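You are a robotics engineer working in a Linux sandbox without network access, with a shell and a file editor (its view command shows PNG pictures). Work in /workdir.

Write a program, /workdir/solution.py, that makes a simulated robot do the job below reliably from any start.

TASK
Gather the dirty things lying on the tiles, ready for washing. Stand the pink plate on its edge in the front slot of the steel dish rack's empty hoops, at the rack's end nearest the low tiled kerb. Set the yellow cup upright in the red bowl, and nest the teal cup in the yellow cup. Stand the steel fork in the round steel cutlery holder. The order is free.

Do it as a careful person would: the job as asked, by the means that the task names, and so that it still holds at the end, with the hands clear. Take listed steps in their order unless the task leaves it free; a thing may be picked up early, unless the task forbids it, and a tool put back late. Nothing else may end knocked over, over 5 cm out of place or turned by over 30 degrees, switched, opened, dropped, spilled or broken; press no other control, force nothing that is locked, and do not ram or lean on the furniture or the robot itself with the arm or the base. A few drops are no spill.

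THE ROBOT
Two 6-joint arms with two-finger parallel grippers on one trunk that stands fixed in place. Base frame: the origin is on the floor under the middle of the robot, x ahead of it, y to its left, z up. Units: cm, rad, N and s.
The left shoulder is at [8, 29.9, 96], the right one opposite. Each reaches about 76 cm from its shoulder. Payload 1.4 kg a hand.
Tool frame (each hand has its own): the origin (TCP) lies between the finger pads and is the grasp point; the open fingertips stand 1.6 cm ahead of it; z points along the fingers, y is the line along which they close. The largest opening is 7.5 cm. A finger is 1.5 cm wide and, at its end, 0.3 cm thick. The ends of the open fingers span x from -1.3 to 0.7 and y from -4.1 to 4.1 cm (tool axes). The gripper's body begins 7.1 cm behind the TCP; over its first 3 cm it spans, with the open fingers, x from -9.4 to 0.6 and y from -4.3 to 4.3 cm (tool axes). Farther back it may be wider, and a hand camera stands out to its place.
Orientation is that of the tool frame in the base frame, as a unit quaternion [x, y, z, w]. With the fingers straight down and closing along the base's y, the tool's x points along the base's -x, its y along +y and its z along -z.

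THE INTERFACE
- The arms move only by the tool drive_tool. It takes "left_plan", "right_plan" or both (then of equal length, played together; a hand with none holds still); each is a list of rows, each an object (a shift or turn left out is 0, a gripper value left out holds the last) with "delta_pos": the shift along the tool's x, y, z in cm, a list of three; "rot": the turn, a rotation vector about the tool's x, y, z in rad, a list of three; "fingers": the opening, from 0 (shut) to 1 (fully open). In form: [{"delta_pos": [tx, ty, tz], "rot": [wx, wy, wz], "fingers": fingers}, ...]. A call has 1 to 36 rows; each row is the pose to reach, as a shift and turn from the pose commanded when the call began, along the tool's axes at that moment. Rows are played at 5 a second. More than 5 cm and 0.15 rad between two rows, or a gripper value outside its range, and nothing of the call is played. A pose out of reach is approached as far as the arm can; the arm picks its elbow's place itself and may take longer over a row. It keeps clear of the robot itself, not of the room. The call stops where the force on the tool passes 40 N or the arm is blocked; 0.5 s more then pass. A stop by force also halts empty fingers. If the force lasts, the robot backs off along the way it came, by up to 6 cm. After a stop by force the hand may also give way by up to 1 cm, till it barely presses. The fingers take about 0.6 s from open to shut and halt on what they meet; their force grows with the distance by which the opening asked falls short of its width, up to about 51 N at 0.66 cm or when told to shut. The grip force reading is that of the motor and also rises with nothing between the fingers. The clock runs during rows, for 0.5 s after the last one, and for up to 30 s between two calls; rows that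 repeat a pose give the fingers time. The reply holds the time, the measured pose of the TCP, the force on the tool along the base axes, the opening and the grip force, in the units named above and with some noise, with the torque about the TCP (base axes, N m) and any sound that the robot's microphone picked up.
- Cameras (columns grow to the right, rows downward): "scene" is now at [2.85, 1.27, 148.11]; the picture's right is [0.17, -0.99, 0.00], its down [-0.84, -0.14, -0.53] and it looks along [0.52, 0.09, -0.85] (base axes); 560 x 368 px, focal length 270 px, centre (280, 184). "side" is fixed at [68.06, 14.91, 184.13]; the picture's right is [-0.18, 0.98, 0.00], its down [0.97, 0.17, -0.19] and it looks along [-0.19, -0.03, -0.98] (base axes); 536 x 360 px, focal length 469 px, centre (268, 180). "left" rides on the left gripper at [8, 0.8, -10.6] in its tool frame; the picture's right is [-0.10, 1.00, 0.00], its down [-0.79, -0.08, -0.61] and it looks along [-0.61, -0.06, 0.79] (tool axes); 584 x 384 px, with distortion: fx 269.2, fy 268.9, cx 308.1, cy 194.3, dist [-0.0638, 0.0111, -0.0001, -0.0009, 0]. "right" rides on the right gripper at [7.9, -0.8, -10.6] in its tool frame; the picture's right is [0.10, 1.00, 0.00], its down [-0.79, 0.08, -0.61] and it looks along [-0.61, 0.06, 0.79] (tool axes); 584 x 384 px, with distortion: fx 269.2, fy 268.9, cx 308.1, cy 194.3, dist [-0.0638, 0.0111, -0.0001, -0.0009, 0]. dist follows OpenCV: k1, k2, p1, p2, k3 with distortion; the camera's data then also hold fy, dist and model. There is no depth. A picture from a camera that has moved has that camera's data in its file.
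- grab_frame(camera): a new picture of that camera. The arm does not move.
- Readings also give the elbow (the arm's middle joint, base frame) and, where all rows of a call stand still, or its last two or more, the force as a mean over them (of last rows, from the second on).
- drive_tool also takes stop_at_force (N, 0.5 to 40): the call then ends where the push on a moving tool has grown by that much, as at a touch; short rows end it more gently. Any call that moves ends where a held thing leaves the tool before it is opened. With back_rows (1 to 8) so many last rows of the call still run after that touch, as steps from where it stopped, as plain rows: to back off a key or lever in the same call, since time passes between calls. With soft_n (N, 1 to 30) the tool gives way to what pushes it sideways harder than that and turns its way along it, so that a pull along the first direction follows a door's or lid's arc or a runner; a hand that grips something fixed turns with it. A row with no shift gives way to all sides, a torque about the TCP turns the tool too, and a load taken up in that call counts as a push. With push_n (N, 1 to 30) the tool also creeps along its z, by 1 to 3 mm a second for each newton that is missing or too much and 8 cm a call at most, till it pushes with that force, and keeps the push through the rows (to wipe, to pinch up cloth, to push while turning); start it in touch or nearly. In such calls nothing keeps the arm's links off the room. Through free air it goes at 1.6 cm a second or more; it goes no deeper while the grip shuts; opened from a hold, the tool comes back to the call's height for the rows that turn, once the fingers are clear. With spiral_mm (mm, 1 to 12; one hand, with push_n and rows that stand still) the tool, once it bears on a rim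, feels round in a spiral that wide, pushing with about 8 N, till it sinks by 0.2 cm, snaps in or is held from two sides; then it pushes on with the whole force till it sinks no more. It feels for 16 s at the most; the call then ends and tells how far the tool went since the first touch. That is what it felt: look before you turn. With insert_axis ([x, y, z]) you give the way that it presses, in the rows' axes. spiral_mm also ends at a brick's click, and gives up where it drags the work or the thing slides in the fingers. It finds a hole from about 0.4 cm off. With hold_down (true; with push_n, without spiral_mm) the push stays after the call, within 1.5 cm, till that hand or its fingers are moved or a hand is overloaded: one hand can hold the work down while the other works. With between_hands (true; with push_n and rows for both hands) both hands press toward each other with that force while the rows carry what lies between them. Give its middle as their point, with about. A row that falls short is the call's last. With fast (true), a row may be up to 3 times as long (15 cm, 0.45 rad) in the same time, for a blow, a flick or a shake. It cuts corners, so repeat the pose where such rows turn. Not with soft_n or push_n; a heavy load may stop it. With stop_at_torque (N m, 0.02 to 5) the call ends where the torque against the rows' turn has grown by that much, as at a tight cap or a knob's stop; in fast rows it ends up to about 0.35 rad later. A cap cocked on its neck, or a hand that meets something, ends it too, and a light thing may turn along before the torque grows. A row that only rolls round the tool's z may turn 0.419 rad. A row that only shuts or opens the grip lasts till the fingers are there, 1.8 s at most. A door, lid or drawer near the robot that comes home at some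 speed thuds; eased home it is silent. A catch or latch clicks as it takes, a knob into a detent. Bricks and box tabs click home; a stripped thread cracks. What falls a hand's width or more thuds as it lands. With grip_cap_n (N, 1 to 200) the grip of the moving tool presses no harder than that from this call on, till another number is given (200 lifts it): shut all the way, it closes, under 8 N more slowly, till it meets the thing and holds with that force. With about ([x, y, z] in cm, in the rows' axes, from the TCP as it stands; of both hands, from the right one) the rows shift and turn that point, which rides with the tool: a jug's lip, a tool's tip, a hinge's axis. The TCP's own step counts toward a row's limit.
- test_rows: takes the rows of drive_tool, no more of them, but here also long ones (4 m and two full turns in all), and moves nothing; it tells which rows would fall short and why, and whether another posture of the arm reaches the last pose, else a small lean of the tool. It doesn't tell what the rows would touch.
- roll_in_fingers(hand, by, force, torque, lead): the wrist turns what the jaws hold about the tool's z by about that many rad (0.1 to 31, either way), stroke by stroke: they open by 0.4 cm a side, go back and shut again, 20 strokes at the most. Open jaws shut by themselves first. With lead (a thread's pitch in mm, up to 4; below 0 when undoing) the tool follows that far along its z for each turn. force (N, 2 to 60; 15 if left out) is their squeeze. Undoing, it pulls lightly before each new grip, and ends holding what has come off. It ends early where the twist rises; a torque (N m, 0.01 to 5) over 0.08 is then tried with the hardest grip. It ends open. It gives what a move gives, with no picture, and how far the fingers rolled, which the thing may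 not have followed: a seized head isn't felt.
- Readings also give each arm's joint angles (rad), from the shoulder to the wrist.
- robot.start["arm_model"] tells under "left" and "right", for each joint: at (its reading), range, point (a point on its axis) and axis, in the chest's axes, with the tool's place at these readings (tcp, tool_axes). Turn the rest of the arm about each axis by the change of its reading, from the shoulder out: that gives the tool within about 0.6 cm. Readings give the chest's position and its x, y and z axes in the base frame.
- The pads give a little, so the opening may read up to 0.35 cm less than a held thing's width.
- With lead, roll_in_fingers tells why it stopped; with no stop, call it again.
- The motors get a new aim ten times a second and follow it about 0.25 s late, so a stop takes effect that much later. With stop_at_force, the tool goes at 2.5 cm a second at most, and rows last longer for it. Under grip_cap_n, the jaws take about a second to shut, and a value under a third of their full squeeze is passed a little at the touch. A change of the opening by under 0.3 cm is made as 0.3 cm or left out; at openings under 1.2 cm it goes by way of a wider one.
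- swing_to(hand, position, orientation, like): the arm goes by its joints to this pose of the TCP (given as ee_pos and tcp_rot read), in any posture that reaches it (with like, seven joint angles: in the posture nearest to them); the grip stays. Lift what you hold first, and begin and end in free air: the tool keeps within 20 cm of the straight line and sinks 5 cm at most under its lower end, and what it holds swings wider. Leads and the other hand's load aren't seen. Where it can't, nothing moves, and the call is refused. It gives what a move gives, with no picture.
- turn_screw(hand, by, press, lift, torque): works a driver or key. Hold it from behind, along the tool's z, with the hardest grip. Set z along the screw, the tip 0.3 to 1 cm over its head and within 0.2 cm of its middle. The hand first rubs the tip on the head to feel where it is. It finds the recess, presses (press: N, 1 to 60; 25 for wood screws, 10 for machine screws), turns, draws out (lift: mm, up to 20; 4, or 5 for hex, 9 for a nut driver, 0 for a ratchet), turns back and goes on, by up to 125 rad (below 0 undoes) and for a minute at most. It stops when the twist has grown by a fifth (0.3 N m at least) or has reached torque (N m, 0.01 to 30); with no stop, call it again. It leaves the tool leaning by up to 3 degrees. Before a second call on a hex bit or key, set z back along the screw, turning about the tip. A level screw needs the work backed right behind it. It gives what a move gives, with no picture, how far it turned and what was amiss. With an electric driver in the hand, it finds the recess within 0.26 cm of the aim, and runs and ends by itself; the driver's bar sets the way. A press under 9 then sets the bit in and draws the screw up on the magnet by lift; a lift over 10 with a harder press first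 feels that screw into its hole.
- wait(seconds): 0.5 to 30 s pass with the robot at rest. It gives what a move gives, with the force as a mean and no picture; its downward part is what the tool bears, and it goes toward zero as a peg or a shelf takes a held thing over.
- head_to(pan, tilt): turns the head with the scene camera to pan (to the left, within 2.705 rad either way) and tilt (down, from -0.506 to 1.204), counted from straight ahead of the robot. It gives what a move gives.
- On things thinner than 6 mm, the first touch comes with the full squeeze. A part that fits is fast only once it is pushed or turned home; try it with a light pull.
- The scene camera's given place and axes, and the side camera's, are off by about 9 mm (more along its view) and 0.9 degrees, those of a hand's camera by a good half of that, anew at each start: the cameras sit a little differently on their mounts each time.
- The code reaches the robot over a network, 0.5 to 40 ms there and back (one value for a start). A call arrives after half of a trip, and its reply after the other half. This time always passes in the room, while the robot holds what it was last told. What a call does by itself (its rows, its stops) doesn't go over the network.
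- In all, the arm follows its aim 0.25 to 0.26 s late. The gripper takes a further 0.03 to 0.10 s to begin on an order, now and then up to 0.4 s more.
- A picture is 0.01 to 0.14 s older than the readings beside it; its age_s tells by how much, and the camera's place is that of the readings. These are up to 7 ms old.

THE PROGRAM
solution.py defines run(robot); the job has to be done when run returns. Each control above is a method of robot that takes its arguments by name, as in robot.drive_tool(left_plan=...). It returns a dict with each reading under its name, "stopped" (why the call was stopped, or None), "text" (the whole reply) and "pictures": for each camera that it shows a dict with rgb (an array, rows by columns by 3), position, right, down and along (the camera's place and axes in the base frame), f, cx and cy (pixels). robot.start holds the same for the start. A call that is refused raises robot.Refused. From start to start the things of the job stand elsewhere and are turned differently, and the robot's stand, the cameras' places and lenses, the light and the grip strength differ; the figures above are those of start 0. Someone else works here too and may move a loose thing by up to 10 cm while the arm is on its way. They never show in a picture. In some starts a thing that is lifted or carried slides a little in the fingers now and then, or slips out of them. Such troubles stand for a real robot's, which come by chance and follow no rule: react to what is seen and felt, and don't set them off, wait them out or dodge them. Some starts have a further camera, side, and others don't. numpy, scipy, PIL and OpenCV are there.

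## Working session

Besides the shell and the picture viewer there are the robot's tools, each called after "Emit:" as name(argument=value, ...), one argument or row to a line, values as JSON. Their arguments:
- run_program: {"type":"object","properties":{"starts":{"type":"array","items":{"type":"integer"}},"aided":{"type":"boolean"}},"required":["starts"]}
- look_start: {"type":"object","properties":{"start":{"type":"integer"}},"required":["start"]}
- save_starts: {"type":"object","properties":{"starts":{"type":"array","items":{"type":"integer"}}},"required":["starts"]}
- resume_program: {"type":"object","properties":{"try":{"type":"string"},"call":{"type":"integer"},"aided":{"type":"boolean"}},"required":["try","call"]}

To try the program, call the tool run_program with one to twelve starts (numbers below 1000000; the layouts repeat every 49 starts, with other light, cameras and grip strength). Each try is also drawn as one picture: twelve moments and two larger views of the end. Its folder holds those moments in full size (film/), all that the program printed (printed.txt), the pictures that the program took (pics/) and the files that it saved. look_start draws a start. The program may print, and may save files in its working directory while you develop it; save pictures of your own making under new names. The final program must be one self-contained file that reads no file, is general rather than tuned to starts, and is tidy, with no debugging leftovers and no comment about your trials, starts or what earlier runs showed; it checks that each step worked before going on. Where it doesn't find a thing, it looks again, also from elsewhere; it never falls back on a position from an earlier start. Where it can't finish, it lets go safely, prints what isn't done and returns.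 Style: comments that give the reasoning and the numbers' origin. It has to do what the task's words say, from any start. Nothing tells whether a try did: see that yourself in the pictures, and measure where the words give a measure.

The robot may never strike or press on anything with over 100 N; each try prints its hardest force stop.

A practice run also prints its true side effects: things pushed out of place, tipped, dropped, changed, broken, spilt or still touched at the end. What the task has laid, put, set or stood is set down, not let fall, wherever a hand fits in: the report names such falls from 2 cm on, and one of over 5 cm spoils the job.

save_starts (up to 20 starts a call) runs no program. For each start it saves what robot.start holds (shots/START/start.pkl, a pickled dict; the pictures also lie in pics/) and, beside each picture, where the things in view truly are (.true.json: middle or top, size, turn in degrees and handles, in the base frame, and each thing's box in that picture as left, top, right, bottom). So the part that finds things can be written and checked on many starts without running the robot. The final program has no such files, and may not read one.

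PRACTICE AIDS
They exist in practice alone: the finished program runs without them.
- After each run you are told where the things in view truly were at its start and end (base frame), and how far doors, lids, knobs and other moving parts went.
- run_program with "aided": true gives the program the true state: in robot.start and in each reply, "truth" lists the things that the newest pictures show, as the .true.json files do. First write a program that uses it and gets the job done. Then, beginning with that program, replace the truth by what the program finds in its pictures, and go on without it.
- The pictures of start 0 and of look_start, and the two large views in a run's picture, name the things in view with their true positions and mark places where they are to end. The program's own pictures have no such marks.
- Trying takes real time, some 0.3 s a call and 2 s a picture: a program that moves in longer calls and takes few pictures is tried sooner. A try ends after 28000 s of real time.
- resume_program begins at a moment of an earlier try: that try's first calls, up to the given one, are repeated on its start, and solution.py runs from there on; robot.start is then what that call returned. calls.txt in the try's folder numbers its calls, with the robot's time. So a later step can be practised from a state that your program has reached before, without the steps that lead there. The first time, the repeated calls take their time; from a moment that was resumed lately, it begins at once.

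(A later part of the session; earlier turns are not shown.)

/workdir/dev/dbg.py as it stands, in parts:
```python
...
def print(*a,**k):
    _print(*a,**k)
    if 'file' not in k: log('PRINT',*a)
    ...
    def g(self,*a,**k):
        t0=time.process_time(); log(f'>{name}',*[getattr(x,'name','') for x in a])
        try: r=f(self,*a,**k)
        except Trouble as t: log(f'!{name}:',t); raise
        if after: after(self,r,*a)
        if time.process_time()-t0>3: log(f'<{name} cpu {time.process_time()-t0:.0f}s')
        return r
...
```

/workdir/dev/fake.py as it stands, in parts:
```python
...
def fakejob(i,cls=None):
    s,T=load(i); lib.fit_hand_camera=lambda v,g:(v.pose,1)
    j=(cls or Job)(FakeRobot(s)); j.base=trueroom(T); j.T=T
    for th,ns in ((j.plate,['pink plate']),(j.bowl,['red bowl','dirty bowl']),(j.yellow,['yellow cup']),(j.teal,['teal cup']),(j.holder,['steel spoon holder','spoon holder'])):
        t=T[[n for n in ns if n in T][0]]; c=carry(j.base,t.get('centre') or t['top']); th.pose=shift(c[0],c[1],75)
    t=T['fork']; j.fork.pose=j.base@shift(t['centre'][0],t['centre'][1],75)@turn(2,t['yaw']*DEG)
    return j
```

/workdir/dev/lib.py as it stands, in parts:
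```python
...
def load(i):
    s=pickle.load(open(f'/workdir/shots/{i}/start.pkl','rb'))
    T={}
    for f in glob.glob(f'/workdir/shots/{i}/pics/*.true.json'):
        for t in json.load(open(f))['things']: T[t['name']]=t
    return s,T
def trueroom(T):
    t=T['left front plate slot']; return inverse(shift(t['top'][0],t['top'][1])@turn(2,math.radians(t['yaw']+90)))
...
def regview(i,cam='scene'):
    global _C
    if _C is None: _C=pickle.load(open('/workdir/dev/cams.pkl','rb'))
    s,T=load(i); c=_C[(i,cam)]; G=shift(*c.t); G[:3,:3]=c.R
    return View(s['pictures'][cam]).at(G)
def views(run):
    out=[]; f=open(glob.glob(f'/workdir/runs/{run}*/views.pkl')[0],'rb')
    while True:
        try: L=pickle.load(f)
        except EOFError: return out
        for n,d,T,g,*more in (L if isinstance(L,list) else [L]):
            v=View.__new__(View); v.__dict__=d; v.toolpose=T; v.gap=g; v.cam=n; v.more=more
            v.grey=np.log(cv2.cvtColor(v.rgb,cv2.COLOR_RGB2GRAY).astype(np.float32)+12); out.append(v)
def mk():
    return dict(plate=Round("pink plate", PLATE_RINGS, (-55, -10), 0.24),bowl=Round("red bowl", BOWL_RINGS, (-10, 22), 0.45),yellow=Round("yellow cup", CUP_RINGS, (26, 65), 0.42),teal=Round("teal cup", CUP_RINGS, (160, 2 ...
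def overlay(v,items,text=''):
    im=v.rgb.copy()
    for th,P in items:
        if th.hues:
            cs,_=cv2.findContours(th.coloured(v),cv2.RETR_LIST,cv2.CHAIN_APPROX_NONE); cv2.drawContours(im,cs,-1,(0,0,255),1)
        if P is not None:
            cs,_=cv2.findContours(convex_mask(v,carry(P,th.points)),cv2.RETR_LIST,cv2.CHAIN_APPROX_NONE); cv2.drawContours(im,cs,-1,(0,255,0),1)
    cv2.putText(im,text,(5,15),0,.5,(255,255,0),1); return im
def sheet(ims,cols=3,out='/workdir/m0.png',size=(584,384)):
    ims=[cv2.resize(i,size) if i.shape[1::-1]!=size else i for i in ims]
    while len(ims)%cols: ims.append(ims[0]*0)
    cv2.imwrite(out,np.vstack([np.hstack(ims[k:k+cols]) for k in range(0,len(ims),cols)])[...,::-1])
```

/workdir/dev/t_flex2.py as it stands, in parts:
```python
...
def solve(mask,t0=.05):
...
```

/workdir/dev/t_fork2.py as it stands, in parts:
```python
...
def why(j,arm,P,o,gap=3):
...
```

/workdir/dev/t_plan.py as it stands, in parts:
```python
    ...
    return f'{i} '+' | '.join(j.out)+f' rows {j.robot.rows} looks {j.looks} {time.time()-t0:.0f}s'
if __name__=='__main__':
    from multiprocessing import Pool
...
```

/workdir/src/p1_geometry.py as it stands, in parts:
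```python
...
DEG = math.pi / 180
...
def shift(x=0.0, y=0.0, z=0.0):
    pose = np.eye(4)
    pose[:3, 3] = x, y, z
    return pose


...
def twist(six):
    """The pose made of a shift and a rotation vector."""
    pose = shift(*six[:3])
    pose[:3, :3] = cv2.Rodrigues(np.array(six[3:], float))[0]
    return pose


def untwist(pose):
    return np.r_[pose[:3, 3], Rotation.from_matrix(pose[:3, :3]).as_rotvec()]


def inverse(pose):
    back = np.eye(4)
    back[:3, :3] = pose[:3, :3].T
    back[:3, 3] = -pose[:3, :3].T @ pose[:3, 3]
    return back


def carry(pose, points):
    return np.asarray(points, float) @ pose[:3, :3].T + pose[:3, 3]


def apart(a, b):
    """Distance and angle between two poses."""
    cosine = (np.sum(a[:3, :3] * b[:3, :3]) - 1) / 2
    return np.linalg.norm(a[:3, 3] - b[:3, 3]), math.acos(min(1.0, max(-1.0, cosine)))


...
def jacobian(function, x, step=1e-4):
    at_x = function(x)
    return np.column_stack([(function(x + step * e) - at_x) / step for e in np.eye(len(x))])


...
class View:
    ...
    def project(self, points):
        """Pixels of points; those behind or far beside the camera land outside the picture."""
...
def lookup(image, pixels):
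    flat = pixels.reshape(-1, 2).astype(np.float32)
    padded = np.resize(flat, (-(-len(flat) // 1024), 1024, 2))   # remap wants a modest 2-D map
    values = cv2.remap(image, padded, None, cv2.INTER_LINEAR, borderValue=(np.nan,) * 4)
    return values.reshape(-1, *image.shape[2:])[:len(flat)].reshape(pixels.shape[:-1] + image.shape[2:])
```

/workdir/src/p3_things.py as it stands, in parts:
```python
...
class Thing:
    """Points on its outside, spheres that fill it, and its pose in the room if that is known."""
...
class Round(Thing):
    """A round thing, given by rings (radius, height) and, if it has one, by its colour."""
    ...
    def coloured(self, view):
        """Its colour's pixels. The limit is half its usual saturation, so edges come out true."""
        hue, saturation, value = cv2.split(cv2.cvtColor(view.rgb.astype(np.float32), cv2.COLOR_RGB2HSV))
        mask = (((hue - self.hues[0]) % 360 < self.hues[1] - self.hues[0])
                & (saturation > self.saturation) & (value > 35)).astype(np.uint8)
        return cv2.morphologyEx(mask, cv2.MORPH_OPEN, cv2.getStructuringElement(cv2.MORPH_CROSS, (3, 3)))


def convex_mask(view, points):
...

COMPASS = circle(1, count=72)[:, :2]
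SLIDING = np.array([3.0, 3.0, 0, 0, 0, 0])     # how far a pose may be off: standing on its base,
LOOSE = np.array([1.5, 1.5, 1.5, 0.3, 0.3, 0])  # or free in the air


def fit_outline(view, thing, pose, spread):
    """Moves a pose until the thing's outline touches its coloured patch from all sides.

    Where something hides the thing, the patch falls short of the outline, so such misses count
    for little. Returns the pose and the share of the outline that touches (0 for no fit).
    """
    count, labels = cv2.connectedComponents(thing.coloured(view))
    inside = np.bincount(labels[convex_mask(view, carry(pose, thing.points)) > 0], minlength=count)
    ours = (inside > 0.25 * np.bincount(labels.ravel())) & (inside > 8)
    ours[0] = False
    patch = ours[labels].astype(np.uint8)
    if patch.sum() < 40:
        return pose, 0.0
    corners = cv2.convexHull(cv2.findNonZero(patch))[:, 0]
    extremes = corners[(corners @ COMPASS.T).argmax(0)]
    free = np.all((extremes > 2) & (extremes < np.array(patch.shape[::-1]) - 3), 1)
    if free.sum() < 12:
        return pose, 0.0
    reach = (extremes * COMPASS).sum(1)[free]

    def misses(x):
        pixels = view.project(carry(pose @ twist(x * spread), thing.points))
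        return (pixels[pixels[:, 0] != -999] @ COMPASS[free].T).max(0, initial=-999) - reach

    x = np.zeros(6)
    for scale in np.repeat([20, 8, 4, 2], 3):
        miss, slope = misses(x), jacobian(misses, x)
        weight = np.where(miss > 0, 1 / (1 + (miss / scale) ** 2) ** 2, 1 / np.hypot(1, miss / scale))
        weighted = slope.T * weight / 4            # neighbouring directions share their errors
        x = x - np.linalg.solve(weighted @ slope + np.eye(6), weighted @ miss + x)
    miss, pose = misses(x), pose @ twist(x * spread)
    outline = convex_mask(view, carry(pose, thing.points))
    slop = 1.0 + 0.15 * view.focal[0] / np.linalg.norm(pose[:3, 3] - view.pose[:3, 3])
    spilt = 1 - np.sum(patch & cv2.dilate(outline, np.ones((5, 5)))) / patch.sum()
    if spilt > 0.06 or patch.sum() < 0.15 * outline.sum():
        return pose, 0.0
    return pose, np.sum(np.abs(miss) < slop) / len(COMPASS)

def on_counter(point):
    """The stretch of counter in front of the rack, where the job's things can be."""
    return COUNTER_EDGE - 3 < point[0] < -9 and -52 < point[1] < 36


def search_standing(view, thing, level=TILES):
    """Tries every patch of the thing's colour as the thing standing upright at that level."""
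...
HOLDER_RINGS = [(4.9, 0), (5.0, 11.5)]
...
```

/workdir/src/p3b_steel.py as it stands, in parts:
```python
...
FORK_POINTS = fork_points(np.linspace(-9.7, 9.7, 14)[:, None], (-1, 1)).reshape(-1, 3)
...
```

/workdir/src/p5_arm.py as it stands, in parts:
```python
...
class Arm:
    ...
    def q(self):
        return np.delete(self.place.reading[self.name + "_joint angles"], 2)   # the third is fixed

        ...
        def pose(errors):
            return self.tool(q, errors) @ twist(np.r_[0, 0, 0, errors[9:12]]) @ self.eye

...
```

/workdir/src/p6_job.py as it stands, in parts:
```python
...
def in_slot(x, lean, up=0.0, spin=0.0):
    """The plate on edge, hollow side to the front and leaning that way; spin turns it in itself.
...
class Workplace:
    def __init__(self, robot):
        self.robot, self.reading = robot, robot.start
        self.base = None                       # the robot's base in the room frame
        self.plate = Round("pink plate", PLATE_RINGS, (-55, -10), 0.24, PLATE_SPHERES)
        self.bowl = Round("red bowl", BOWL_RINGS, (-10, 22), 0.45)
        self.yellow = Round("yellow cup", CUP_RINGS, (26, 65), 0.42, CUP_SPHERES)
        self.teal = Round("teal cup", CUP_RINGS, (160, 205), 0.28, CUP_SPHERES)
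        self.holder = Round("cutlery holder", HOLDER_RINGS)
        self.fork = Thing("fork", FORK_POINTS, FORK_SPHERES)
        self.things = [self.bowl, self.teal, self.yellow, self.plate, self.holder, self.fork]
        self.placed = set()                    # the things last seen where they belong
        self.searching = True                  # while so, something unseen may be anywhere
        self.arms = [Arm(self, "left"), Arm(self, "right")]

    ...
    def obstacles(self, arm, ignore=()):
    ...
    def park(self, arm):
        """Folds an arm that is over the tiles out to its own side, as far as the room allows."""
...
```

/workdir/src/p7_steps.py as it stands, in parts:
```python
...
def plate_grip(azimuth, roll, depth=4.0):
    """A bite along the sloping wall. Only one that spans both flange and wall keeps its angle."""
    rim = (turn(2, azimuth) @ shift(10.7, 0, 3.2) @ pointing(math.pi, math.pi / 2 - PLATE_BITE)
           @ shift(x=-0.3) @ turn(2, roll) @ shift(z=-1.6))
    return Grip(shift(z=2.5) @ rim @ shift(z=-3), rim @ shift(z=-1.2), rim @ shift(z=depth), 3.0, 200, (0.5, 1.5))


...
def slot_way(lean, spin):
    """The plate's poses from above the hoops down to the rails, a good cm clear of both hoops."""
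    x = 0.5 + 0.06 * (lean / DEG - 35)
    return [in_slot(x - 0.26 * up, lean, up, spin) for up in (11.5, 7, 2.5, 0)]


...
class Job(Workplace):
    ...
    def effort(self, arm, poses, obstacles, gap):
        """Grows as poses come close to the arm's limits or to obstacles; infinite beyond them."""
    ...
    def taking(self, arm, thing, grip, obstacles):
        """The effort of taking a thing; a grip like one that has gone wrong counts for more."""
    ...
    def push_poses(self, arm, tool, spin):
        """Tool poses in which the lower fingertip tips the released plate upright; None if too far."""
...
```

```bash
cd /workdir/dev; cat > t_v.py <<'EOF'
from lib import *
def allthings():
    T=mk(); T['holder']=Round("cutlery holder",HOLDER_RINGS); T['fork']=Thing('fork',FORK_POINTS); T['fork'].hues=None
    return {t.name:t for t in T.values()}
def show(run,ks,cols=3,marks=True):
    V=views(run); TH=allthings(); ims=[]
    for k in ks:
        v=V[k]; im=v.rgb.copy()
        if marks:
            P=dict(v.more[0])
            for n,h,T in v.more[1]:
                if n: P[n]=T@h
            for n,p in P.items():
                if p is not None:
                    cs,_=cv2.findContours(convex_mask(v,carry(p,TH[n].points)),cv2.RETR_LIST,cv2.CHAIN_APPROX_NONE); cv2.drawContours(im,cs,-1,(0,255,0),1)
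        cv2.putText(im,f'{k} {v.cam}',(5,15),0,.5,(255,255,0),1); ims.append(im)
    sheet(ims,cols)
if __name__=='__main__': show(sys.argv[1],[int(a) for a in sys.argv[2:]],3 if len(sys.argv)>6 else 2)
EOF
python3 t_v.py 010 5 7 13 23 24 22
```

```text
(no output)
```

View /workdir/m0.png

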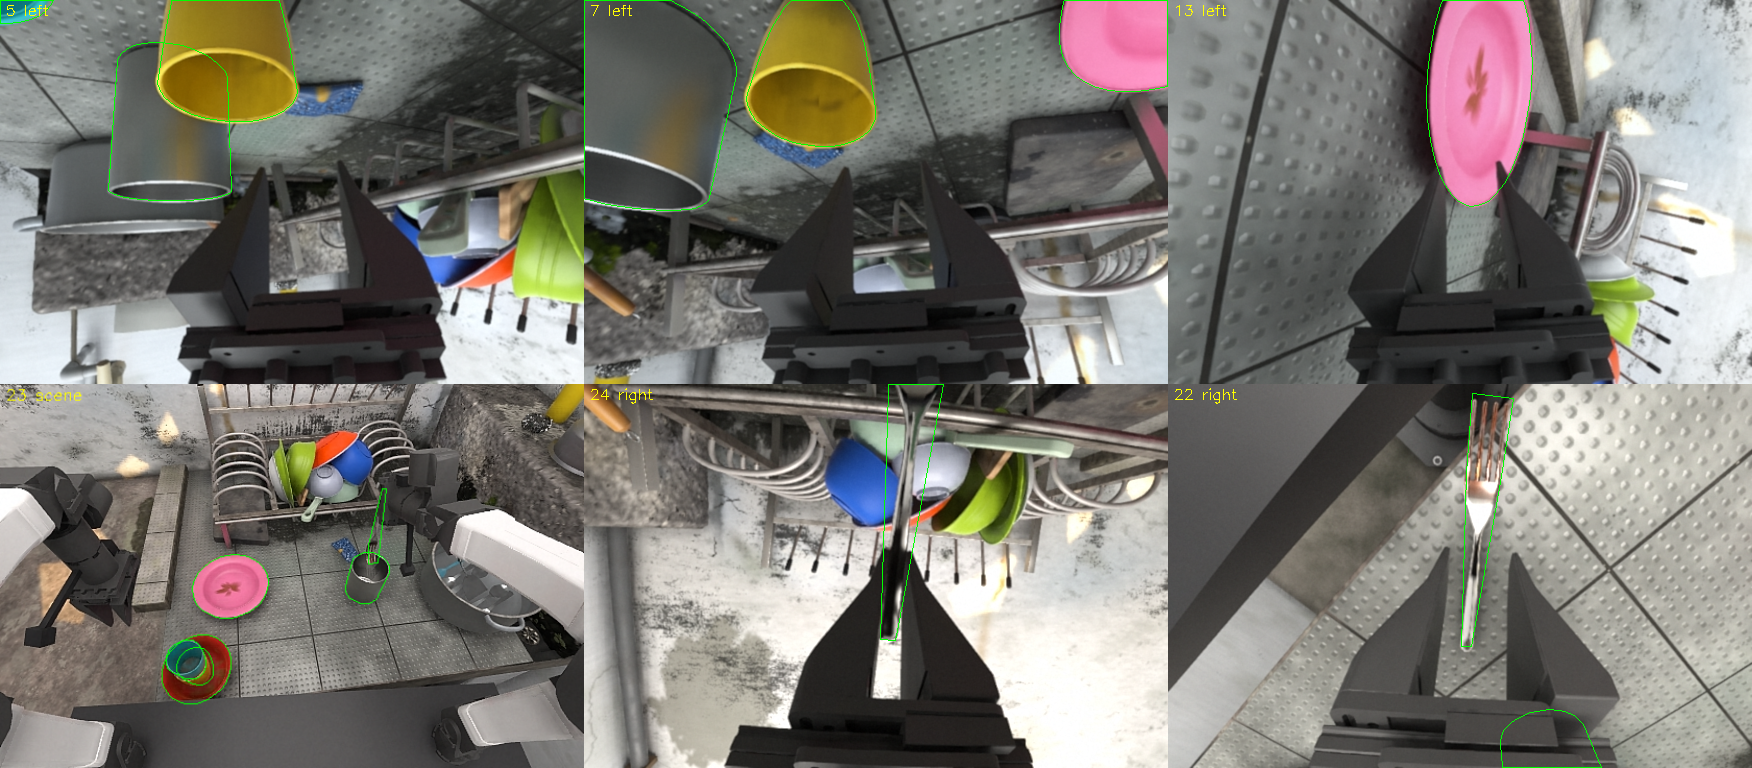

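```bash
cd /workdir; cp -r src /tmp/src_v1; python3 - <<'EOF'
s=open('/workdir/src/p3_things.py').read()
a=s.index('COMPASS = '); b=s.index('def on_counter')
s=s[:a]+'''SLIDING = np.array([3.0, 3.0, 0, 0, 0, 0])     # how far a pose may be off: standing on its base,
LOOSE = np.array([1.5, 1.5, 1.5, 0.3, 0.3, 0])  # or free in the air


def outline(view, thing, pose, count=90):
    """Evenly spaced points on a thing's outline, in its frame, and 1 cm outward there in pixels."""
    pixels = view.project(carry(pose, thing.points))
    ahead = np.flatnonzero(pixels[:, 0] != -999)
    if len(ahead) < 12:
        return None
    corners = thing.points[ahead[cv2.convexHull(pixels[ahead].astype(np.float32), returnPoints=False)[:, 0]]]
    corners = np.vstack([corners, corners[:1]])
    run = np.r_[0, np.cumsum(np.linalg.norm(np.diff(corners, axis=0), axis=1))]
    points = np.column_stack([np.interp(np.arange(count) * run[-1] / count, run, c) for c in corners.T])
    pixels = view.project(carry(pose, points))
    way = np.roll(pixels, -1, 0) - np.roll(pixels, 1, 0)
    scale = view.focal[0] / np.maximum(carry(inverse(view.pose) @ pose, points)[:, 2], 1)
    return points, way[:, ::-1] * (1, -1) * (scale / (np.linalg.norm(way, axis=1) + 1e-9))[:, None]


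def fit_outline(view, thing, pose, spread):
    """Moves a pose until the thing's outline lies on the edge of its colour.

    Stretches that are hidden, or that touch something of the same colour, drop out.
    Returns the pose and the share of the outline that fits.
    """
    colour = cv2.GaussianBlur(thing.coloured(view).astype(np.float32), (0, 0), 0.7)
    x, share = np.zeros(6), 0.0
    for reach in (3.0, 3.0, 2.0, 2.0, 1.2, 1.2, 0.7, 0.7, 0.7):
        found = outline(view, thing, pose @ twist(x * spread))
        if found is None:
            return pose, 0.0
        points, outward = found

        def places(x):
            pixels = view.project(carry(pose @ twist(x * spread), points))
            return (pixels * outward).sum(1) / (outward ** 2).sum(1)

        steps = np.linspace(-reach, reach, 41)
        across = lookup(colour, view.project(carry(pose @ twist(x * spread), points))
                        + steps[:, None, None] * outward) - 0.5
        falling = (across[:-1] > 0) & (across[1:] <= 0)
        last, each = 39 - falling[::-1].argmax(0), np.arange(len(points))
        inner, outer, seen = across[last, each], across[last + 1, each], falling.any(0)
        with np.errstate(invalid="ignore", divide="ignore"):
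            miss = np.where(seen, steps[last] + inner / (inner - outer) * reach / 20, 0)
        # An edge inside the outline may be that of something in front, so it counts for less.
        weight = seen / (1 + (miss / (np.where(miss < 0, 0.25, 0.5) * reach)) ** 2) ** 2 / 0.3 ** 2
        slope = jacobian(places, x)
        x = x + np.linalg.solve(slope.T * weight @ slope + np.eye(6), slope.T * weight @ miss - x)
        slop = 0.12 + 0.7 / np.linalg.norm(outward, axis=1)
        share = np.mean(seen & (np.abs(miss) < slop)) - 0.5 * np.mean(across[-1] > 0)
    return pose @ twist(x * spread), share


'''+s[b:]
open('/workdir/src/p3_things.py','w').write(s)
EOF
cd dev; cat > t_fit.py <<'EOF'
from lib import *
from t_v import allthings
TH=allthings(); TH={k:v for k,v in TH.items() if v.hues}
rng=np.random.default_rng(0)
V=views('010')
ref={'red bowl':(-50.15,13.45),'yellow cup':(-27.9,-20.3),'teal cup':(-37.9,-14.3),'pink plate':(-26,5.8)}
for k,v in enumerate(V):
    P=dict(v.more[0]); held={n:T@h for n,h,T in v.more[1] if n}
    out=[]
    for n,th in TH.items():
        p=held.get(n,P[n])
        if p is None: continue
        sp=LOOSE/2 if n in held else LOOSE if p[2,2]<.5 else np.array([1.5,1.5,.4,0,0,0])
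        t0=time.time(); q,s=fit_outline(v,th,p,sp); dt=time.time()-t0
        if s>.1:
            R=[fit_outline(v,th,shift(*rng.normal(size=2)*1.0)@p,sp) for _ in range(6)]
            out.append(f'{n[:4]}{"*" if n in held else ""} {s:.2f} d{q[:3,3]-p[:3,3]} {apart(p,q)[1]/DEG:.0f} dev {max(apart(r[0],q)[0] for r in R):.2f}')
    print(k,v.cam,' | '.join(out))
print(dt)
EOF
python3 t_fit.py
```

```text
0 scene 
1 left pink 0.37 d[-0.05  0.01  0.05] 0 dev 0.03 | red  0.62 d[ 0.34 -0.22  0.46] 0 dev 0.07 | yell 1.00 d[-0.09  0.32  0.58] 0 dev 0.01 | teal 0.87 d[0.07 0.2  0.53] 0 dev 0.03
2 left pink 0.64 d[-0.24 -0.04  0.25] 0 dev 0.03 | red  0.18 d[0.03 0.02 0.01] 0 dev 0.22 | yell 0.62 d[-0.19  0.19  0.31] 0 dev 0.16 | teal 0.63 d[-0.41  0.31  0.47] 0 dev 0.06
3 left pink 0.21 d[ 0.01 -0.02  0.02] 0 dev 0.12 | yell 0.52 d[-0.19  0.21  0.32] 0 dev 0.12 | teal 1.00 d[-0.5   0.33  0.64] 0 dev 0.01
4 left pink 0.44 d[-0.48  0.26  0.45] 0 dev 0.25 | yell 0.74 d[-0.16  0.3   0.42] 0 dev 0.09 | teal 1.00 d[-0.52  0.52  0.48] 0 dev 0.02
5 left yell 0.64 d[-0.11  0.35  0.29] 0 dev 0.02
6 scene pink 1.00 d[-0.68 -0.17  1.12] 0 dev 0.04 | red  0.89 d[-0.25 -0.2   0.72] 0 dev 0.03 | yell 0.98 d[-0.28  0.14  0.37] 0 dev 0.04 | teal 0.99 d[-0.32  0.09  0.48] 0 dev 0.05
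7 left pink 0.26 d[0.06 0.   0.08] 0 dev 0.52 | yell 0.86 d[-0.37  0.26  0.38] 0 dev 0.02
8 left pink 0.56 d[-0.18  0.38  0.27] 0 dev 0.13 | red  0.40 d[-0.06  0.18  0.23] 0 dev 0.09 | yell* 0.91 d[ 0.43  0.05 -0.58] 1 dev 0.18 | teal 1.00 d[-0.32  0.87  0.62] 0 dev 0.06
9 scene pink 1.00 d[-0.72 -0.21  1.16] 0 dev 0.02 | red  0.88 d[-0.24 -0.33  0.53] 0 dev 0.02 | yell 1.00 d[ 0.05 -0.16  0.25] 0 dev 0.02 | teal 1.00 d[-0.3   0.08  0.37] 0 dev 0.05
10 left pink 0.43 d[-0.21  0.    0.3 ] 0 dev 0.13 | teal 1.00 d[-0.33  0.3   0.52] 0 dev 0.02
11 left pink 1.00 d[-0.23  0.32  0.3 ] 0 dev 0.01 | red  0.43 d[-0.09  0.22  0.28] 0 dev 0.01 | yell 0.44 d[-0.27  0.05  0.42] 0 dev 0.03 | teal* 0.78 d[ 0.42 -0.41 -1.  ] 3 dev 0.38
12 scene pink 1.00 d[-0.68 -0.18  1.13] 0 dev 0.04 | red  0.72 d[-0.23 -0.2   0.54] 0 dev 0.03 | yell 0.61 d[-0.09  0.45  0.1 ] 0 dev 0.05 | teal 0.66 d[ 0.07  0.38 -0.2 ] 0 dev 0.09
13 left pink 0.63 d[-0.46 -0.09  0.44] 0 dev 0.13
14 scene pink 1.00 d[-0.69 -0.19  1.13] 0 dev 0.02 | red  0.72 d[-0.19 -0.13  0.53] 0 dev 0.03 | yell 0.61 d[-0.03  0.86  0.11] 0 dev 0.03 | teal 0.63 d[ 0.03  0.06 -0.17] 0 dev 0.14
15 left pink 0.60 d[-0.39 -0.09  0.43] 0 dev 0.04
16 scene pink 1.00 d[-0.7  -0.19  1.14] 0 dev 0.03 | red  0.72 d[-0.16 -0.14  0.51] 0 dev 0.02 | yell 0.61 d[-0.02  0.86  0.11] 0 dev 0.04 | teal 0.63 d[ 0.07  0.07 -0.19] 0 dev 0.03
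17 left pink 0.59 d[-0.47 -0.11  0.46] 0 dev 0.08
18 scene pink 1.00 d[-0.71 -0.2   1.16] 0 dev 0.02 | red  0.72 d[-0.18 -0.14  0.53] 0 dev 0.04 | yell 0.60 d[-0.01  0.85  0.11] 0 dev 0.05 | teal 0.62 d[ 0.02  0.06 -0.18] 0 dev 0.08
19 right pink 0.73 d[-0.1  -0.49  0.22] 0 dev 0.11 | red  0.44 d[-0.31  0.43  0.25] 0 dev 0.78 | yell 0.18 d[-0.01  0.22  0.08] 0 dev 1.28
20 right pink 0.84 d[-0.04 -0.2   0.1 ] 0 dev 0.04 | red  0.59 d[ 0.15  1.39 -0.22] 0 dev 0.14 | yell 0.41 d[ 0.03  0.43 -0.28] 0 dev 0.46
21 right pink 0.56 d[-0.21 -0.38  0.28] 0 dev 0.01 | red  0.28 d[0.13 0.14 0.08] 0 dev 0.33
22 right 
23 scene pink 1.00 d[-0.71 -0.19  1.18] 0 dev 0.04 | red  0.72 d[-0.18 -0.12  0.51] 0 dev 0.03 | yell 0.60 d[-0.02  0.86  0.11] 0 dev 0.03 | teal 0.62 d[ 0.02  0.04 -0.17] 0 dev 0.09
24 right 
25 scene pink 1.00 d[-0.68 -0.18  1.13] 0 dev 0.02 | red  0.72 d[-0.18 -0.13  0.5 ] 0 dev 0.02 | yell 0.60 d[-0.02  0.86  0.11] 0 dev 0.03 | teal 0.64 d[ 0.01  0.05 -0.17] 0 dev 0.04
26 right 
27 scene pink 1.00 d[-0.72 -0.19  1.18] 0 dev 0.04 | red  0.72 d[-0.17 -0.15  0.52] 0 dev 0.03 | yell 0.60 d[-0.    0.85  0.11] 0 dev 0.04 | teal 0.61 d[ 0.02  0.05 -0.16] 0 dev 0.03
28 right 
29 scene pink 1.00 d[-0.7  -0.19  1.15] 0 dev 0.04 | red  0.72 d[-0.16 -0.14  0.49] 0 dev 0.01 | yell 0.60 d[-0.    0.84  0.11] 0 dev 0.04 | teal 0.64 d[ 0.04  0.06 -0.17] 0 dev 0.21
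30 right 
31 scene pink 1.00 d[-0.72 -0.19  1.16] 0 dev 0.03 | red  0.72 d[-0.16 -0.13  0.52] 0 dev 0.05 | yell 0.60 d[-0.    0.86  0.11] 0 dev 0.06 | teal 0.66 d[ 0.01  0.05 -0.18] 0 dev 0.16
32 right pink 0.72 d[-0.1  -0.24  0.28] 0 dev 0.01 | red  0.47 d[ 0.14 -0.02  0.16] 0 dev 0.09 | yell 0.21 d[0.03 3.35 0.31] 0 dev 0.21
33 right pink 0.66 d[-0.15 -0.38  0.36] 0 dev 0.03 | red  0.42 d[0.14 0.05 0.13] 0 dev 0.14 | yell 0.20 d[-0.    2.89  0.31] 0 dev 0.57
34 right pink 0.70 d[-0.08 -0.23  0.56] 0 dev 0.16 | red  0.30 d[0.18 1.3  0.46] 0 dev 1.12
35 right pink* 0.60 d[ 0.14  0.1  -1.02] 4 dev 0.57
36 right pink* 0.51 d[0.13 0.11 0.17] 5 dev 2.62
37 scene pink 0.92 d[-1.27  0.07 -0.91] 21 dev 0.19 | red  0.72 d[-0.19 -0.15  0.5 ] 0 dev 0.02 | yell 0.60 d[-0.01  0.85  0.11] 0 dev 0.03 | teal 0.66 d[-0.01  0.05 -0.16] 0 dev 0.06
38 left pink 0.76 d[-0.19  0.3  -1.83] 21 dev 0.04
39 right red  0.22 d[0.19 0.18 0.03] 0 dev 0.17
40 left pink 0.24 d[ 0.17  1.39 -0.22] 13 dev 1.15 | red  0.80 d[0.04 0.16 0.21] 0 dev 0.01 | yell 0.49 d[-0.11  0.94  0.06] 0 dev 0.01 | teal 0.98 d[-0.13 -0.09  0.13] 0 dev 0.01
41 left pink 0.19 d[-0.85 -0.35 -0.91] 10 dev 1.11
42 right pink 0.28 d[-0.88  0.87 -0.16] 28 dev 1.99
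43 right 
44 scene pink 0.93 d[-0.09 -1.39 -1.11] 16 dev 0.30 | red  0.72 d[-0.16 -0.12  0.51] 0 dev 0.04 | yell 0.61 d[0.05 0.89 0.1 ] 0 dev 0.05 | teal 0.62 d[ 0.04  0.07 -0.16] 0 dev 0.20
45 left pink 0.77 d[ 0.85 -1.06 -1.92] 16 dev 0.05
46 right red  0.19 d[0.18 0.14 0.02] 0 dev 0.15
47 left pink 0.31 d[-0.08 -0.62 -0.28] 38 dev 2.11 | red  0.78 d[0.05 0.14 0.21] 0 dev 0.01 | yell 0.49 d[-0.09  0.95  0.04] 0 dev 0.01 | teal 1.00 d[-0.15 -0.1   0.16] 0 dev 0.01
48 left pink 0.20 d[-0.44 -1.31 -0.86] 14 dev 1.97
49 right pink 0.20 d[ 0.51 -1.17 -1.09] 10 dev 2.26
50 right 
51 right red  0.54 d[ 0.16 -0.13  0.25] 0 dev 0.07 | yell 0.24 d[-0.04  2.15  0.23] 0 dev 0.31
52 scene red  0.72 d[-0.18 -0.14  0.52] 0 dev 0.02 | yell 0.61 d[0.04 0.86 0.11] 0 dev 0.03 | teal 0.66 d[ 0.03  0.07 -0.18] 0 dev 0.06
0.021106719970703125
```

```bash
cd /workdir; python3 - <<'EOF'
s=open('/workdir/src/p3_things.py').read()
s=s.replace('''        with np.errstate(invalid="ignore", divide="ignore"):
            miss = np.where(seen, steps[last] + inner / (inner - outer) * reach / 20, 0)
''','''        pixel = 1 / np.linalg.norm(outward, axis=1)
        with np.errstate(invalid="ignore", divide="ignore"):
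            miss = np.where(seen, steps[last] + inner / (inner - outer) * reach / 20 - BLEED * pixel, 0)
''').replace('''        slop = 0.12 + 0.7 / np.linalg.norm(outward, axis=1)
        share = np.mean(seen & (np.abs(miss) < slop))''','''        share = np.mean(seen & (np.abs(miss) < 0.12 + 0.7 * pixel))''').replace('''# or free in the air
''','''# or free in the air
BLEED = 0.7                                    # pixels by which a colour spreads past its edge
''')
open('/workdir/src/p3_things.py','w').write(s)
EOF
cd dev; cat > t_fit2.py <<'EOF'
from lib import *
import lib
TH=mk(); N={'plate':['pink plate'],'bowl':['red bowl'],'yellow':['yellow cup'],'teal':['teal cup']}
C=pickle.load(open('/workdir/dev/cams.pkl','rb'))
res={}
for i in range(40):
    s,T=load(i); W=trueroom(T)
    for cam in ('scene','left','right'):
        if (i,cam) not in C: continue
        v=regview(i,cam)
        for n,th in TH.items():
            t=T.get(N[n][0])
            if not t: continue
            c=carry(W,t['centre']); P=shift(c[0],c[1],75)
            q,sh=search_standing(v,th)
            q2,sh2=fit_outline(v,th,P,np.array([1.5,1.5,1.5,0,0,0]))
            res.setdefault((cam if cam=='scene' else 'hand',n),[]).append((i,sh,*( (q[:2,3]-c[:2]) if q is not None else (99,99)),sh2,q2[2,3]-75))
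for k,r in res.items():
    r=np.array(r); g=np.hypot(r[:,2],r[:,3])<1.5; f=r[:,4]>.8
    print(k,'n',len(r),'good',g.sum(),'min share',np.sort(r[g,1])[:4],'err',r[g,2:4].mean(0),r[g,2:4].std(0),'| bad shares',[(int(a[0]),round(a[1],2),round(a[4],2)) for a in r[~g] if a[1]>.1 or a[4]>.25],'dz %.2f %.2f'%(r[f,5].mean(),r[f,5].std()) if f.any() else '')
EOF
python3 t_fit2.py; cat > t_v2.py <<'EOF'
from lib import *
V=views('010'); th=mk()['plate']; ims=[]
for k in (35,36,37,38,44,45):
    v=V[k]; held={n:T@h for n,h,T in v.more[1] if n}
    p=held.get('pink plate',in_slot(-.5,0)); q,s=fit_outline(v,th,p,LOOSE/2 if held else LOOSE)
    print(k,s,carry(q,(0,0,1.7)),q[:3,2],(untwist(inverse(v.toolpose)@q)[:3],(inverse(v.toolpose)@q)[:3,2]) if held else '')
    ims.append(overlay(v,[(th,q)],f'{k} {s:.2f}'))
sheet(ims)
s,T=load(1); print(carry(trueroom(T),(76.7,11.4,94.4)))
EOF
python3 t_v2.py
```

```text
('scene', 'plate') n 40 good 40 min share [0.77 0.77 0.78 0.86] err [-0.11 -0.04] [0.08 0.14] | bad shares [] dz 0.23 0.42
('scene', 'bowl') n 39 good 39 min share [0.88 0.94 0.94 0.96] err [-0.13 -0.09] [0.1  0.25] | bad shares [] dz -0.32 0.33
('scene', 'yellow') n 40 good 38 min share [0.54 0.56 0.56 0.57] err [ 0.54 -0.11] [0.28 0.23] | bad shares [(5, np.float64(0.56), np.float64(0.46)), (39, np.float64(0.18), np.float64(0.14))] dz -1.88 0.83
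('scene', 'teal') n 40 good 40 min share [0.78 0.8  0.8  0.82] err [ 0.19 -0.12] [0.15 0.21] | bad shares [] dz -0.75 0.93
35 0.6055555555555556 [-25.97   5.54  79.74] [0.02 0.09 1.  ] (array([ 0.01, -0.89,  9.31]), array([-0.05, -0.91, -0.41]))
36 0.5111111111111111 [ -5.51   0.43 106.87] [-0.64  0.03 -0.77] (array([-0.48, -0.57,  9.92]), array([-0.05, -0.93, -0.37]))
37 0.9111111111111111 [ 1.04 -0.22 94.64] [-0.94 -0.03  0.34] 
38 0.7611111111111112 [ 1.19 -0.18 94.42] [-0.93 -0.03  0.36] 
44 0.9111111111111111 [ 1.1  -0.23 94.62] [-0.94 -0.03  0.33] 
45 0.7666666666666667 [ 1.2  -0.14 94.44] [-0.93 -0.03  0.36] 
[ 1.29 -0.19 94.4 ]
```

View /workdir/m0.png

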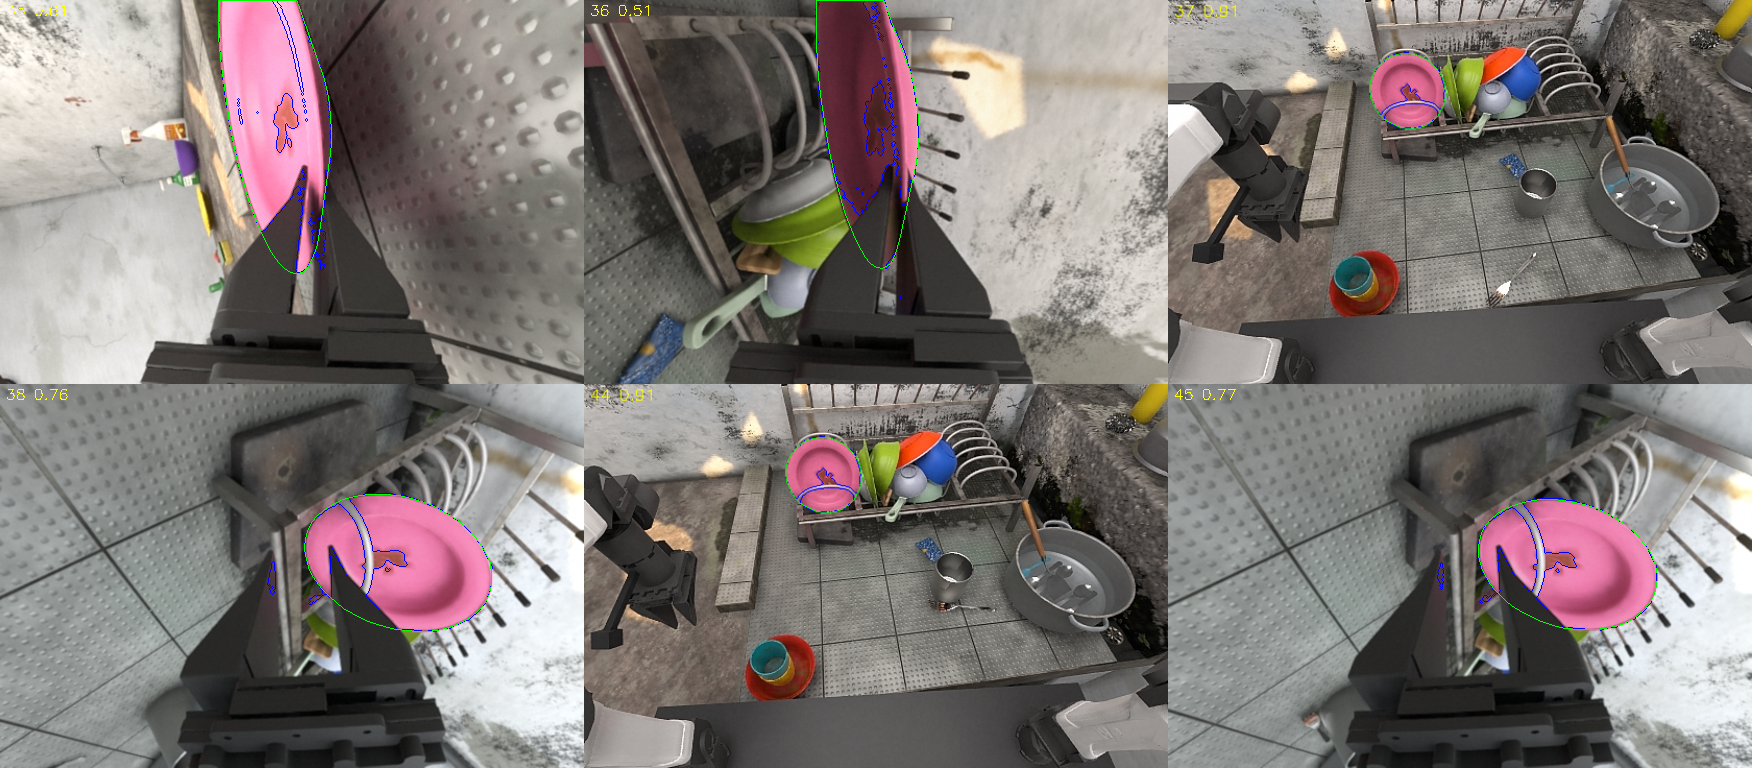

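```bash
cd /workdir/dev; cat > t_v3.py <<'EOF'
from lib import *
TH=mk(); ims=[]
for i in (5,39,0,1,2,3,4,6,7,8,9,10):
    s,T=load(i); W=trueroom(T); v=regview(i); th=TH['yellow']; c=carry(W,T['yellow cup']['centre'])
    q,sh=search_standing(v,th); px=v.project(c).astype(int); 
    cr=lambda a: cv2.resize(a[max(0,px[1]-25):px[1]+25,px[0]-25:px[0]+25],(250,250),interpolation=cv2.INTER_NEAREST)
    im=cr(v.rgb).copy(); m=cr(th.coloured(v)); cs,_=cv2.findContours(m,cv2.RETR_LIST,cv2.CHAIN_APPROX_NONE); cv2.drawContours(im,cs,-1,(0,0,255),1)
    for P,col in ((q,(0,255,0)),(shift(c[0],c[1],75),(255,0,0))):
        p=(v.project(carry(P,outline(v,th,P)[0]))-px+25.5)*5; cv2.polylines(im,[p.astype(np.int32)],True,col,1)
    cv2.putText(im,f'{i} {sh:.2f}',(5,15),0,.5,(255,255,0),1); ims.append(im)
sheet(ims,6,size=(250,250))
EOF
python3 t_v3.py
```

```text
(no output)
```

View /workdir/m0.png

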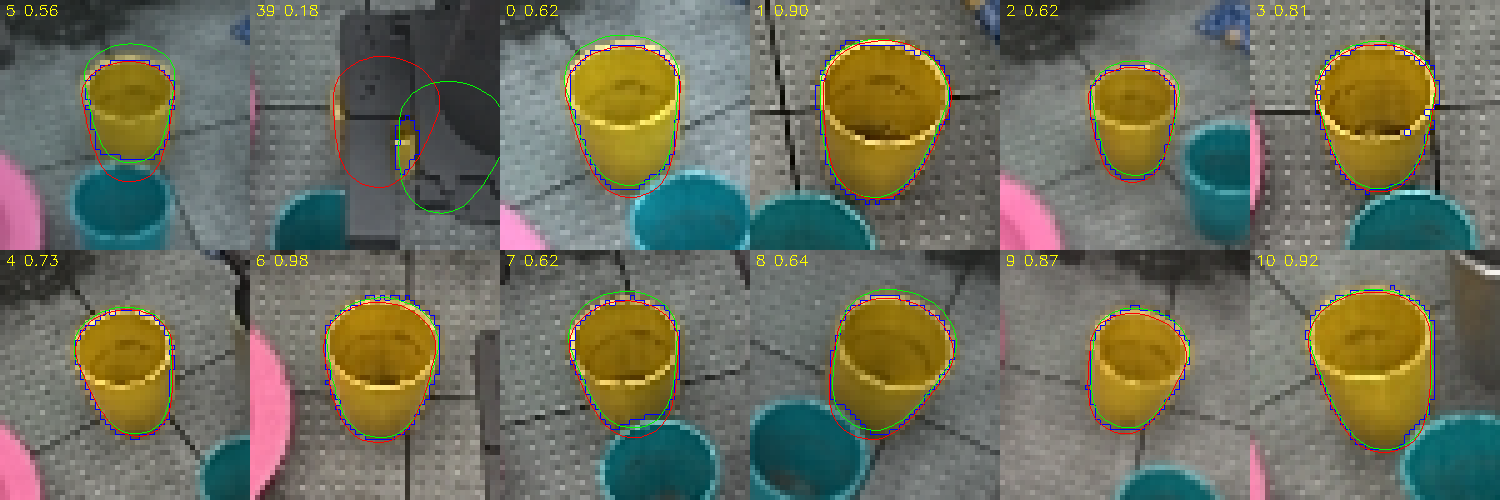

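```bash
cd /workdir; python3 - <<'EOF'
s=open('/workdir/src/p3_things.py').read()
s=s.replace(" - BLEED * pixel","").replace("BLEED = 0.7                                    # pixels by which a colour spreads past its edge\n","").replace("        pixel = 1 / np.linalg.norm(outward, axis=1)\n","").replace("0.12 + 0.7 * pixel))","0.12 + 1 / np.linalg.norm(outward, axis=1)))")
open('/workdir/src/p3_things.py','w').write(s)
EOF
cd dev; python3 t_fit2.py; cat > t_pl.py <<'EOF'
from t_fork2 import *
for i in (0,12,13,17,18,29,10,37):
    j=fakejob(i)
    for a in j.arms: j.park(a)
    j.searching=False; j.yellow.pose=shift(z=1)@j.bowl.pose; j.teal.pose=shift(z=5.5)@j.bowl.pose
    print('start',i,'shoulders',[carry(j.base,(6,30*s,96)).round() for s in (1,-1)],'plate',j.plate.pose[:2,3].round(),'bowl',j.bowl.pose[:2,3].round())
    for arm in j.arms:
        o=j.obstacles(arm,(j.plate,))
        for roll in (1,-1):
            held=inverse(plate_grip(0,roll*math.pi/2).hold)
            takes=[(j.taking(arm,j.plate,plate_grip(a*DEG,roll*math.pi/2),o),a) for a in range(0,360,10)]
            ok=[(l,s) for l in (30,35,40,45) for s in range(-40,41,10) if j.effort(arm,[p@inverse(held) for p in slot_way(l*DEG,s*DEG)],o,4.5)<9]
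            pk=[(l,s) for l,s in ok if j.push_poses(arm,slot_way(l*DEG,s*DEG)[-1]@inverse(held),s*DEG)]
            print('  ',arm.name,roll,'take %.1f %d'%min(takes),'ways',len(ok),ok[:3],'push',len(pk), [why(j,arm,p@inverse(held),o) for p in slot_way(40*DEG,0)] if not ok else '')
EOF
python3 t_pl.py
```

```text
('scene', 'plate') n 40 good 40 min share [0.38 0.59 0.63 0.63] err [-0.3  -0.07] [0.18 0.18] | bad shares [] dz 1.85 0.47
('scene', 'bowl') n 39 good 39 min share [0.79 0.83 0.88 0.89] err [-0.16 -0.08] [0.1  0.25] | bad shares [] dz 1.32 0.33
('scene', 'yellow') n 40 good 39 min share [0.71 0.77 0.81 0.84] err [ 0.1  -0.05] [0.1  0.14] | bad shares [(39, np.float64(0.19), np.float64(0.16))] dz 0.53 0.89
('scene', 'teal') n 40 good 40 min share [0.76 0.79 0.81 0.83] err [-0.04 -0.07] [0.17 0.19] | bad shares [] dz 1.97 0.83
start 0 shoulders [array([-60.,  33.,  96.]), array([-101.,  -11.,   96.])] plate [-30.   7.] bowl [-52.  11.]
   left 1 take inf 0 ways 15 [(35, -10), (35, 0), (35, 10)] push 15 
   left -1 take inf 0 ways 18 [(30, 20), (30, 30), (30, 40)] push 18 
   right 1 take 2.1 220 ways 0 [] push 0 ['far', 'far', 'far', 'far']
   right -1 take 9.6 220 ways 0 [] push 0 ['far', 'far', 'far', 'far']
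start 12 shoulders [array([-63.,  28.,  96.]), array([-106.,  -15.,   96.])] plate [-30.   7.] bowl [-51.   3.]
   left 1 take inf 0 ways 21 [(30, 0), (30, 10), (30, 20)] push 21 
   left -1 take inf 0 ways 21 [(30, 10), (30, 20), (30, 30)] push 21 
   right 1 take inf 0 ways 0 [] push 0 ['far', 'far', 'far', 'far']
   right -1 take inf 0 ways 0 [] push 0 ['far', 'far', 'far', 'far']
start 13 shoulders [array([-58.,  40.,  96.]), array([-95.,  -8.,  96.])] plate [-28.   7.] bowl [-51.   7.]
   left 1 take inf 0 ways 4 [(45, -10), (45, 0), (45, 10)] push 4 
   left -1 take inf 0 ways 14 [(30, 30), (30, 40), (35, 20)] push 14 
   right 1 take 2.5 230 ways 0 [] push 0 ['far', 'far', 'far', 'far']
   right -1 take inf 0 ways 0 [] push 0 ['far', 'far', 'far', 'far']
start 17 shoulders [array([-57.,  35.,  96.]), array([-99.,  -8.,  96.])] plate [-29.   7.] bowl [-51.   7.]
   left 1 take inf 0 ways 8 [(40, 0), (40, 10), (40, 20)] push 8 
   left -1 take inf 0 ways 17 [(30, 20), (30, 30), (30, 40)] push 17 
   right 1 take 2.9 230 ways 0 [] push 0 ['far', 'far', 'far', 'far']
   right -1 take inf 0 ways 0 [] push 0 ['far', 'far', 'far', 'far']
start 18 shoulders [array([-55.,  34.,  96.]), array([-102.,   -3.,   96.])] plate [-26.   6.] bowl [-50.   6.]
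   left 1 take inf 0 ways 8 [(40, 0), (40, 10), (40, 20)] push 8 
   left -1 take inf 0 ways 20 [(30, 10), (30, 20), (30, 30)] push 20 
   right 1 take inf 0 ways 0 [] push 0 ['far', 'far', 'far', 'far']
   right -1 take inf 0 ways 0 [] push 0 ['far', 'far', 'far', 'far']
start 29 shoulders [array([-57.,  37.,  96.]), array([-97.,  -8.,  96.])] plate [-27.   7.] bowl [-50.  13.]
   left 1 take inf 0 ways 8 [(40, 0), (40, 10), (40, 20)] push 8 
   left -1 take inf 0 ways 17 [(30, 20), (30, 30), (30, 40)] push 17 
   right 1 take 1.1 220 ways 0 [] push 0 ['far', 'far', 'far', 'far']
   right -1 take 3.2 220 ways 0 [] push 0 ['far', 'far', 'far', 'far']
start 10 shoulders [array([-63.,  34.,  96.]), array([-105.,   -9.,   96.])] plate [-27.   5.] bowl [-52.  13.]
   left 1 take 4.0 200 ways 15 [(30, 10), (35, 0), (35, 10)] push 15 
   left -1 take inf 0 ways 14 [(30, 30), (30, 40), (35, 20)] push 14 
   right 1 take 4.3 200 ways 0 [] push 0 ['far', 'far', 'far', 'far']
   right -1 take 1.3 210 ways 0 [] push 0 ['far', 'far', 'far', 'far']
start 37 shoulders [array([-58.,  38.,  96.]), array([-97.,  -8.,  96.])] plate [-25.   6.] bowl [-51.   7.]
   left 1 take inf 0 ways 8 [(40, 0), (40, 10), (40, 20)] push 8 
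   left -1 take 11.0 70 ways 16 [(30, 20), (30, 30), (30, 40)] push 16 
   right 1 take 3.8 220 ways 0 [] push 0 ['far', 'far', 'far', 'far']
   right -1 take inf 0 ways 0 [] push 0 ['far', 'far', 'far', 'far']
```

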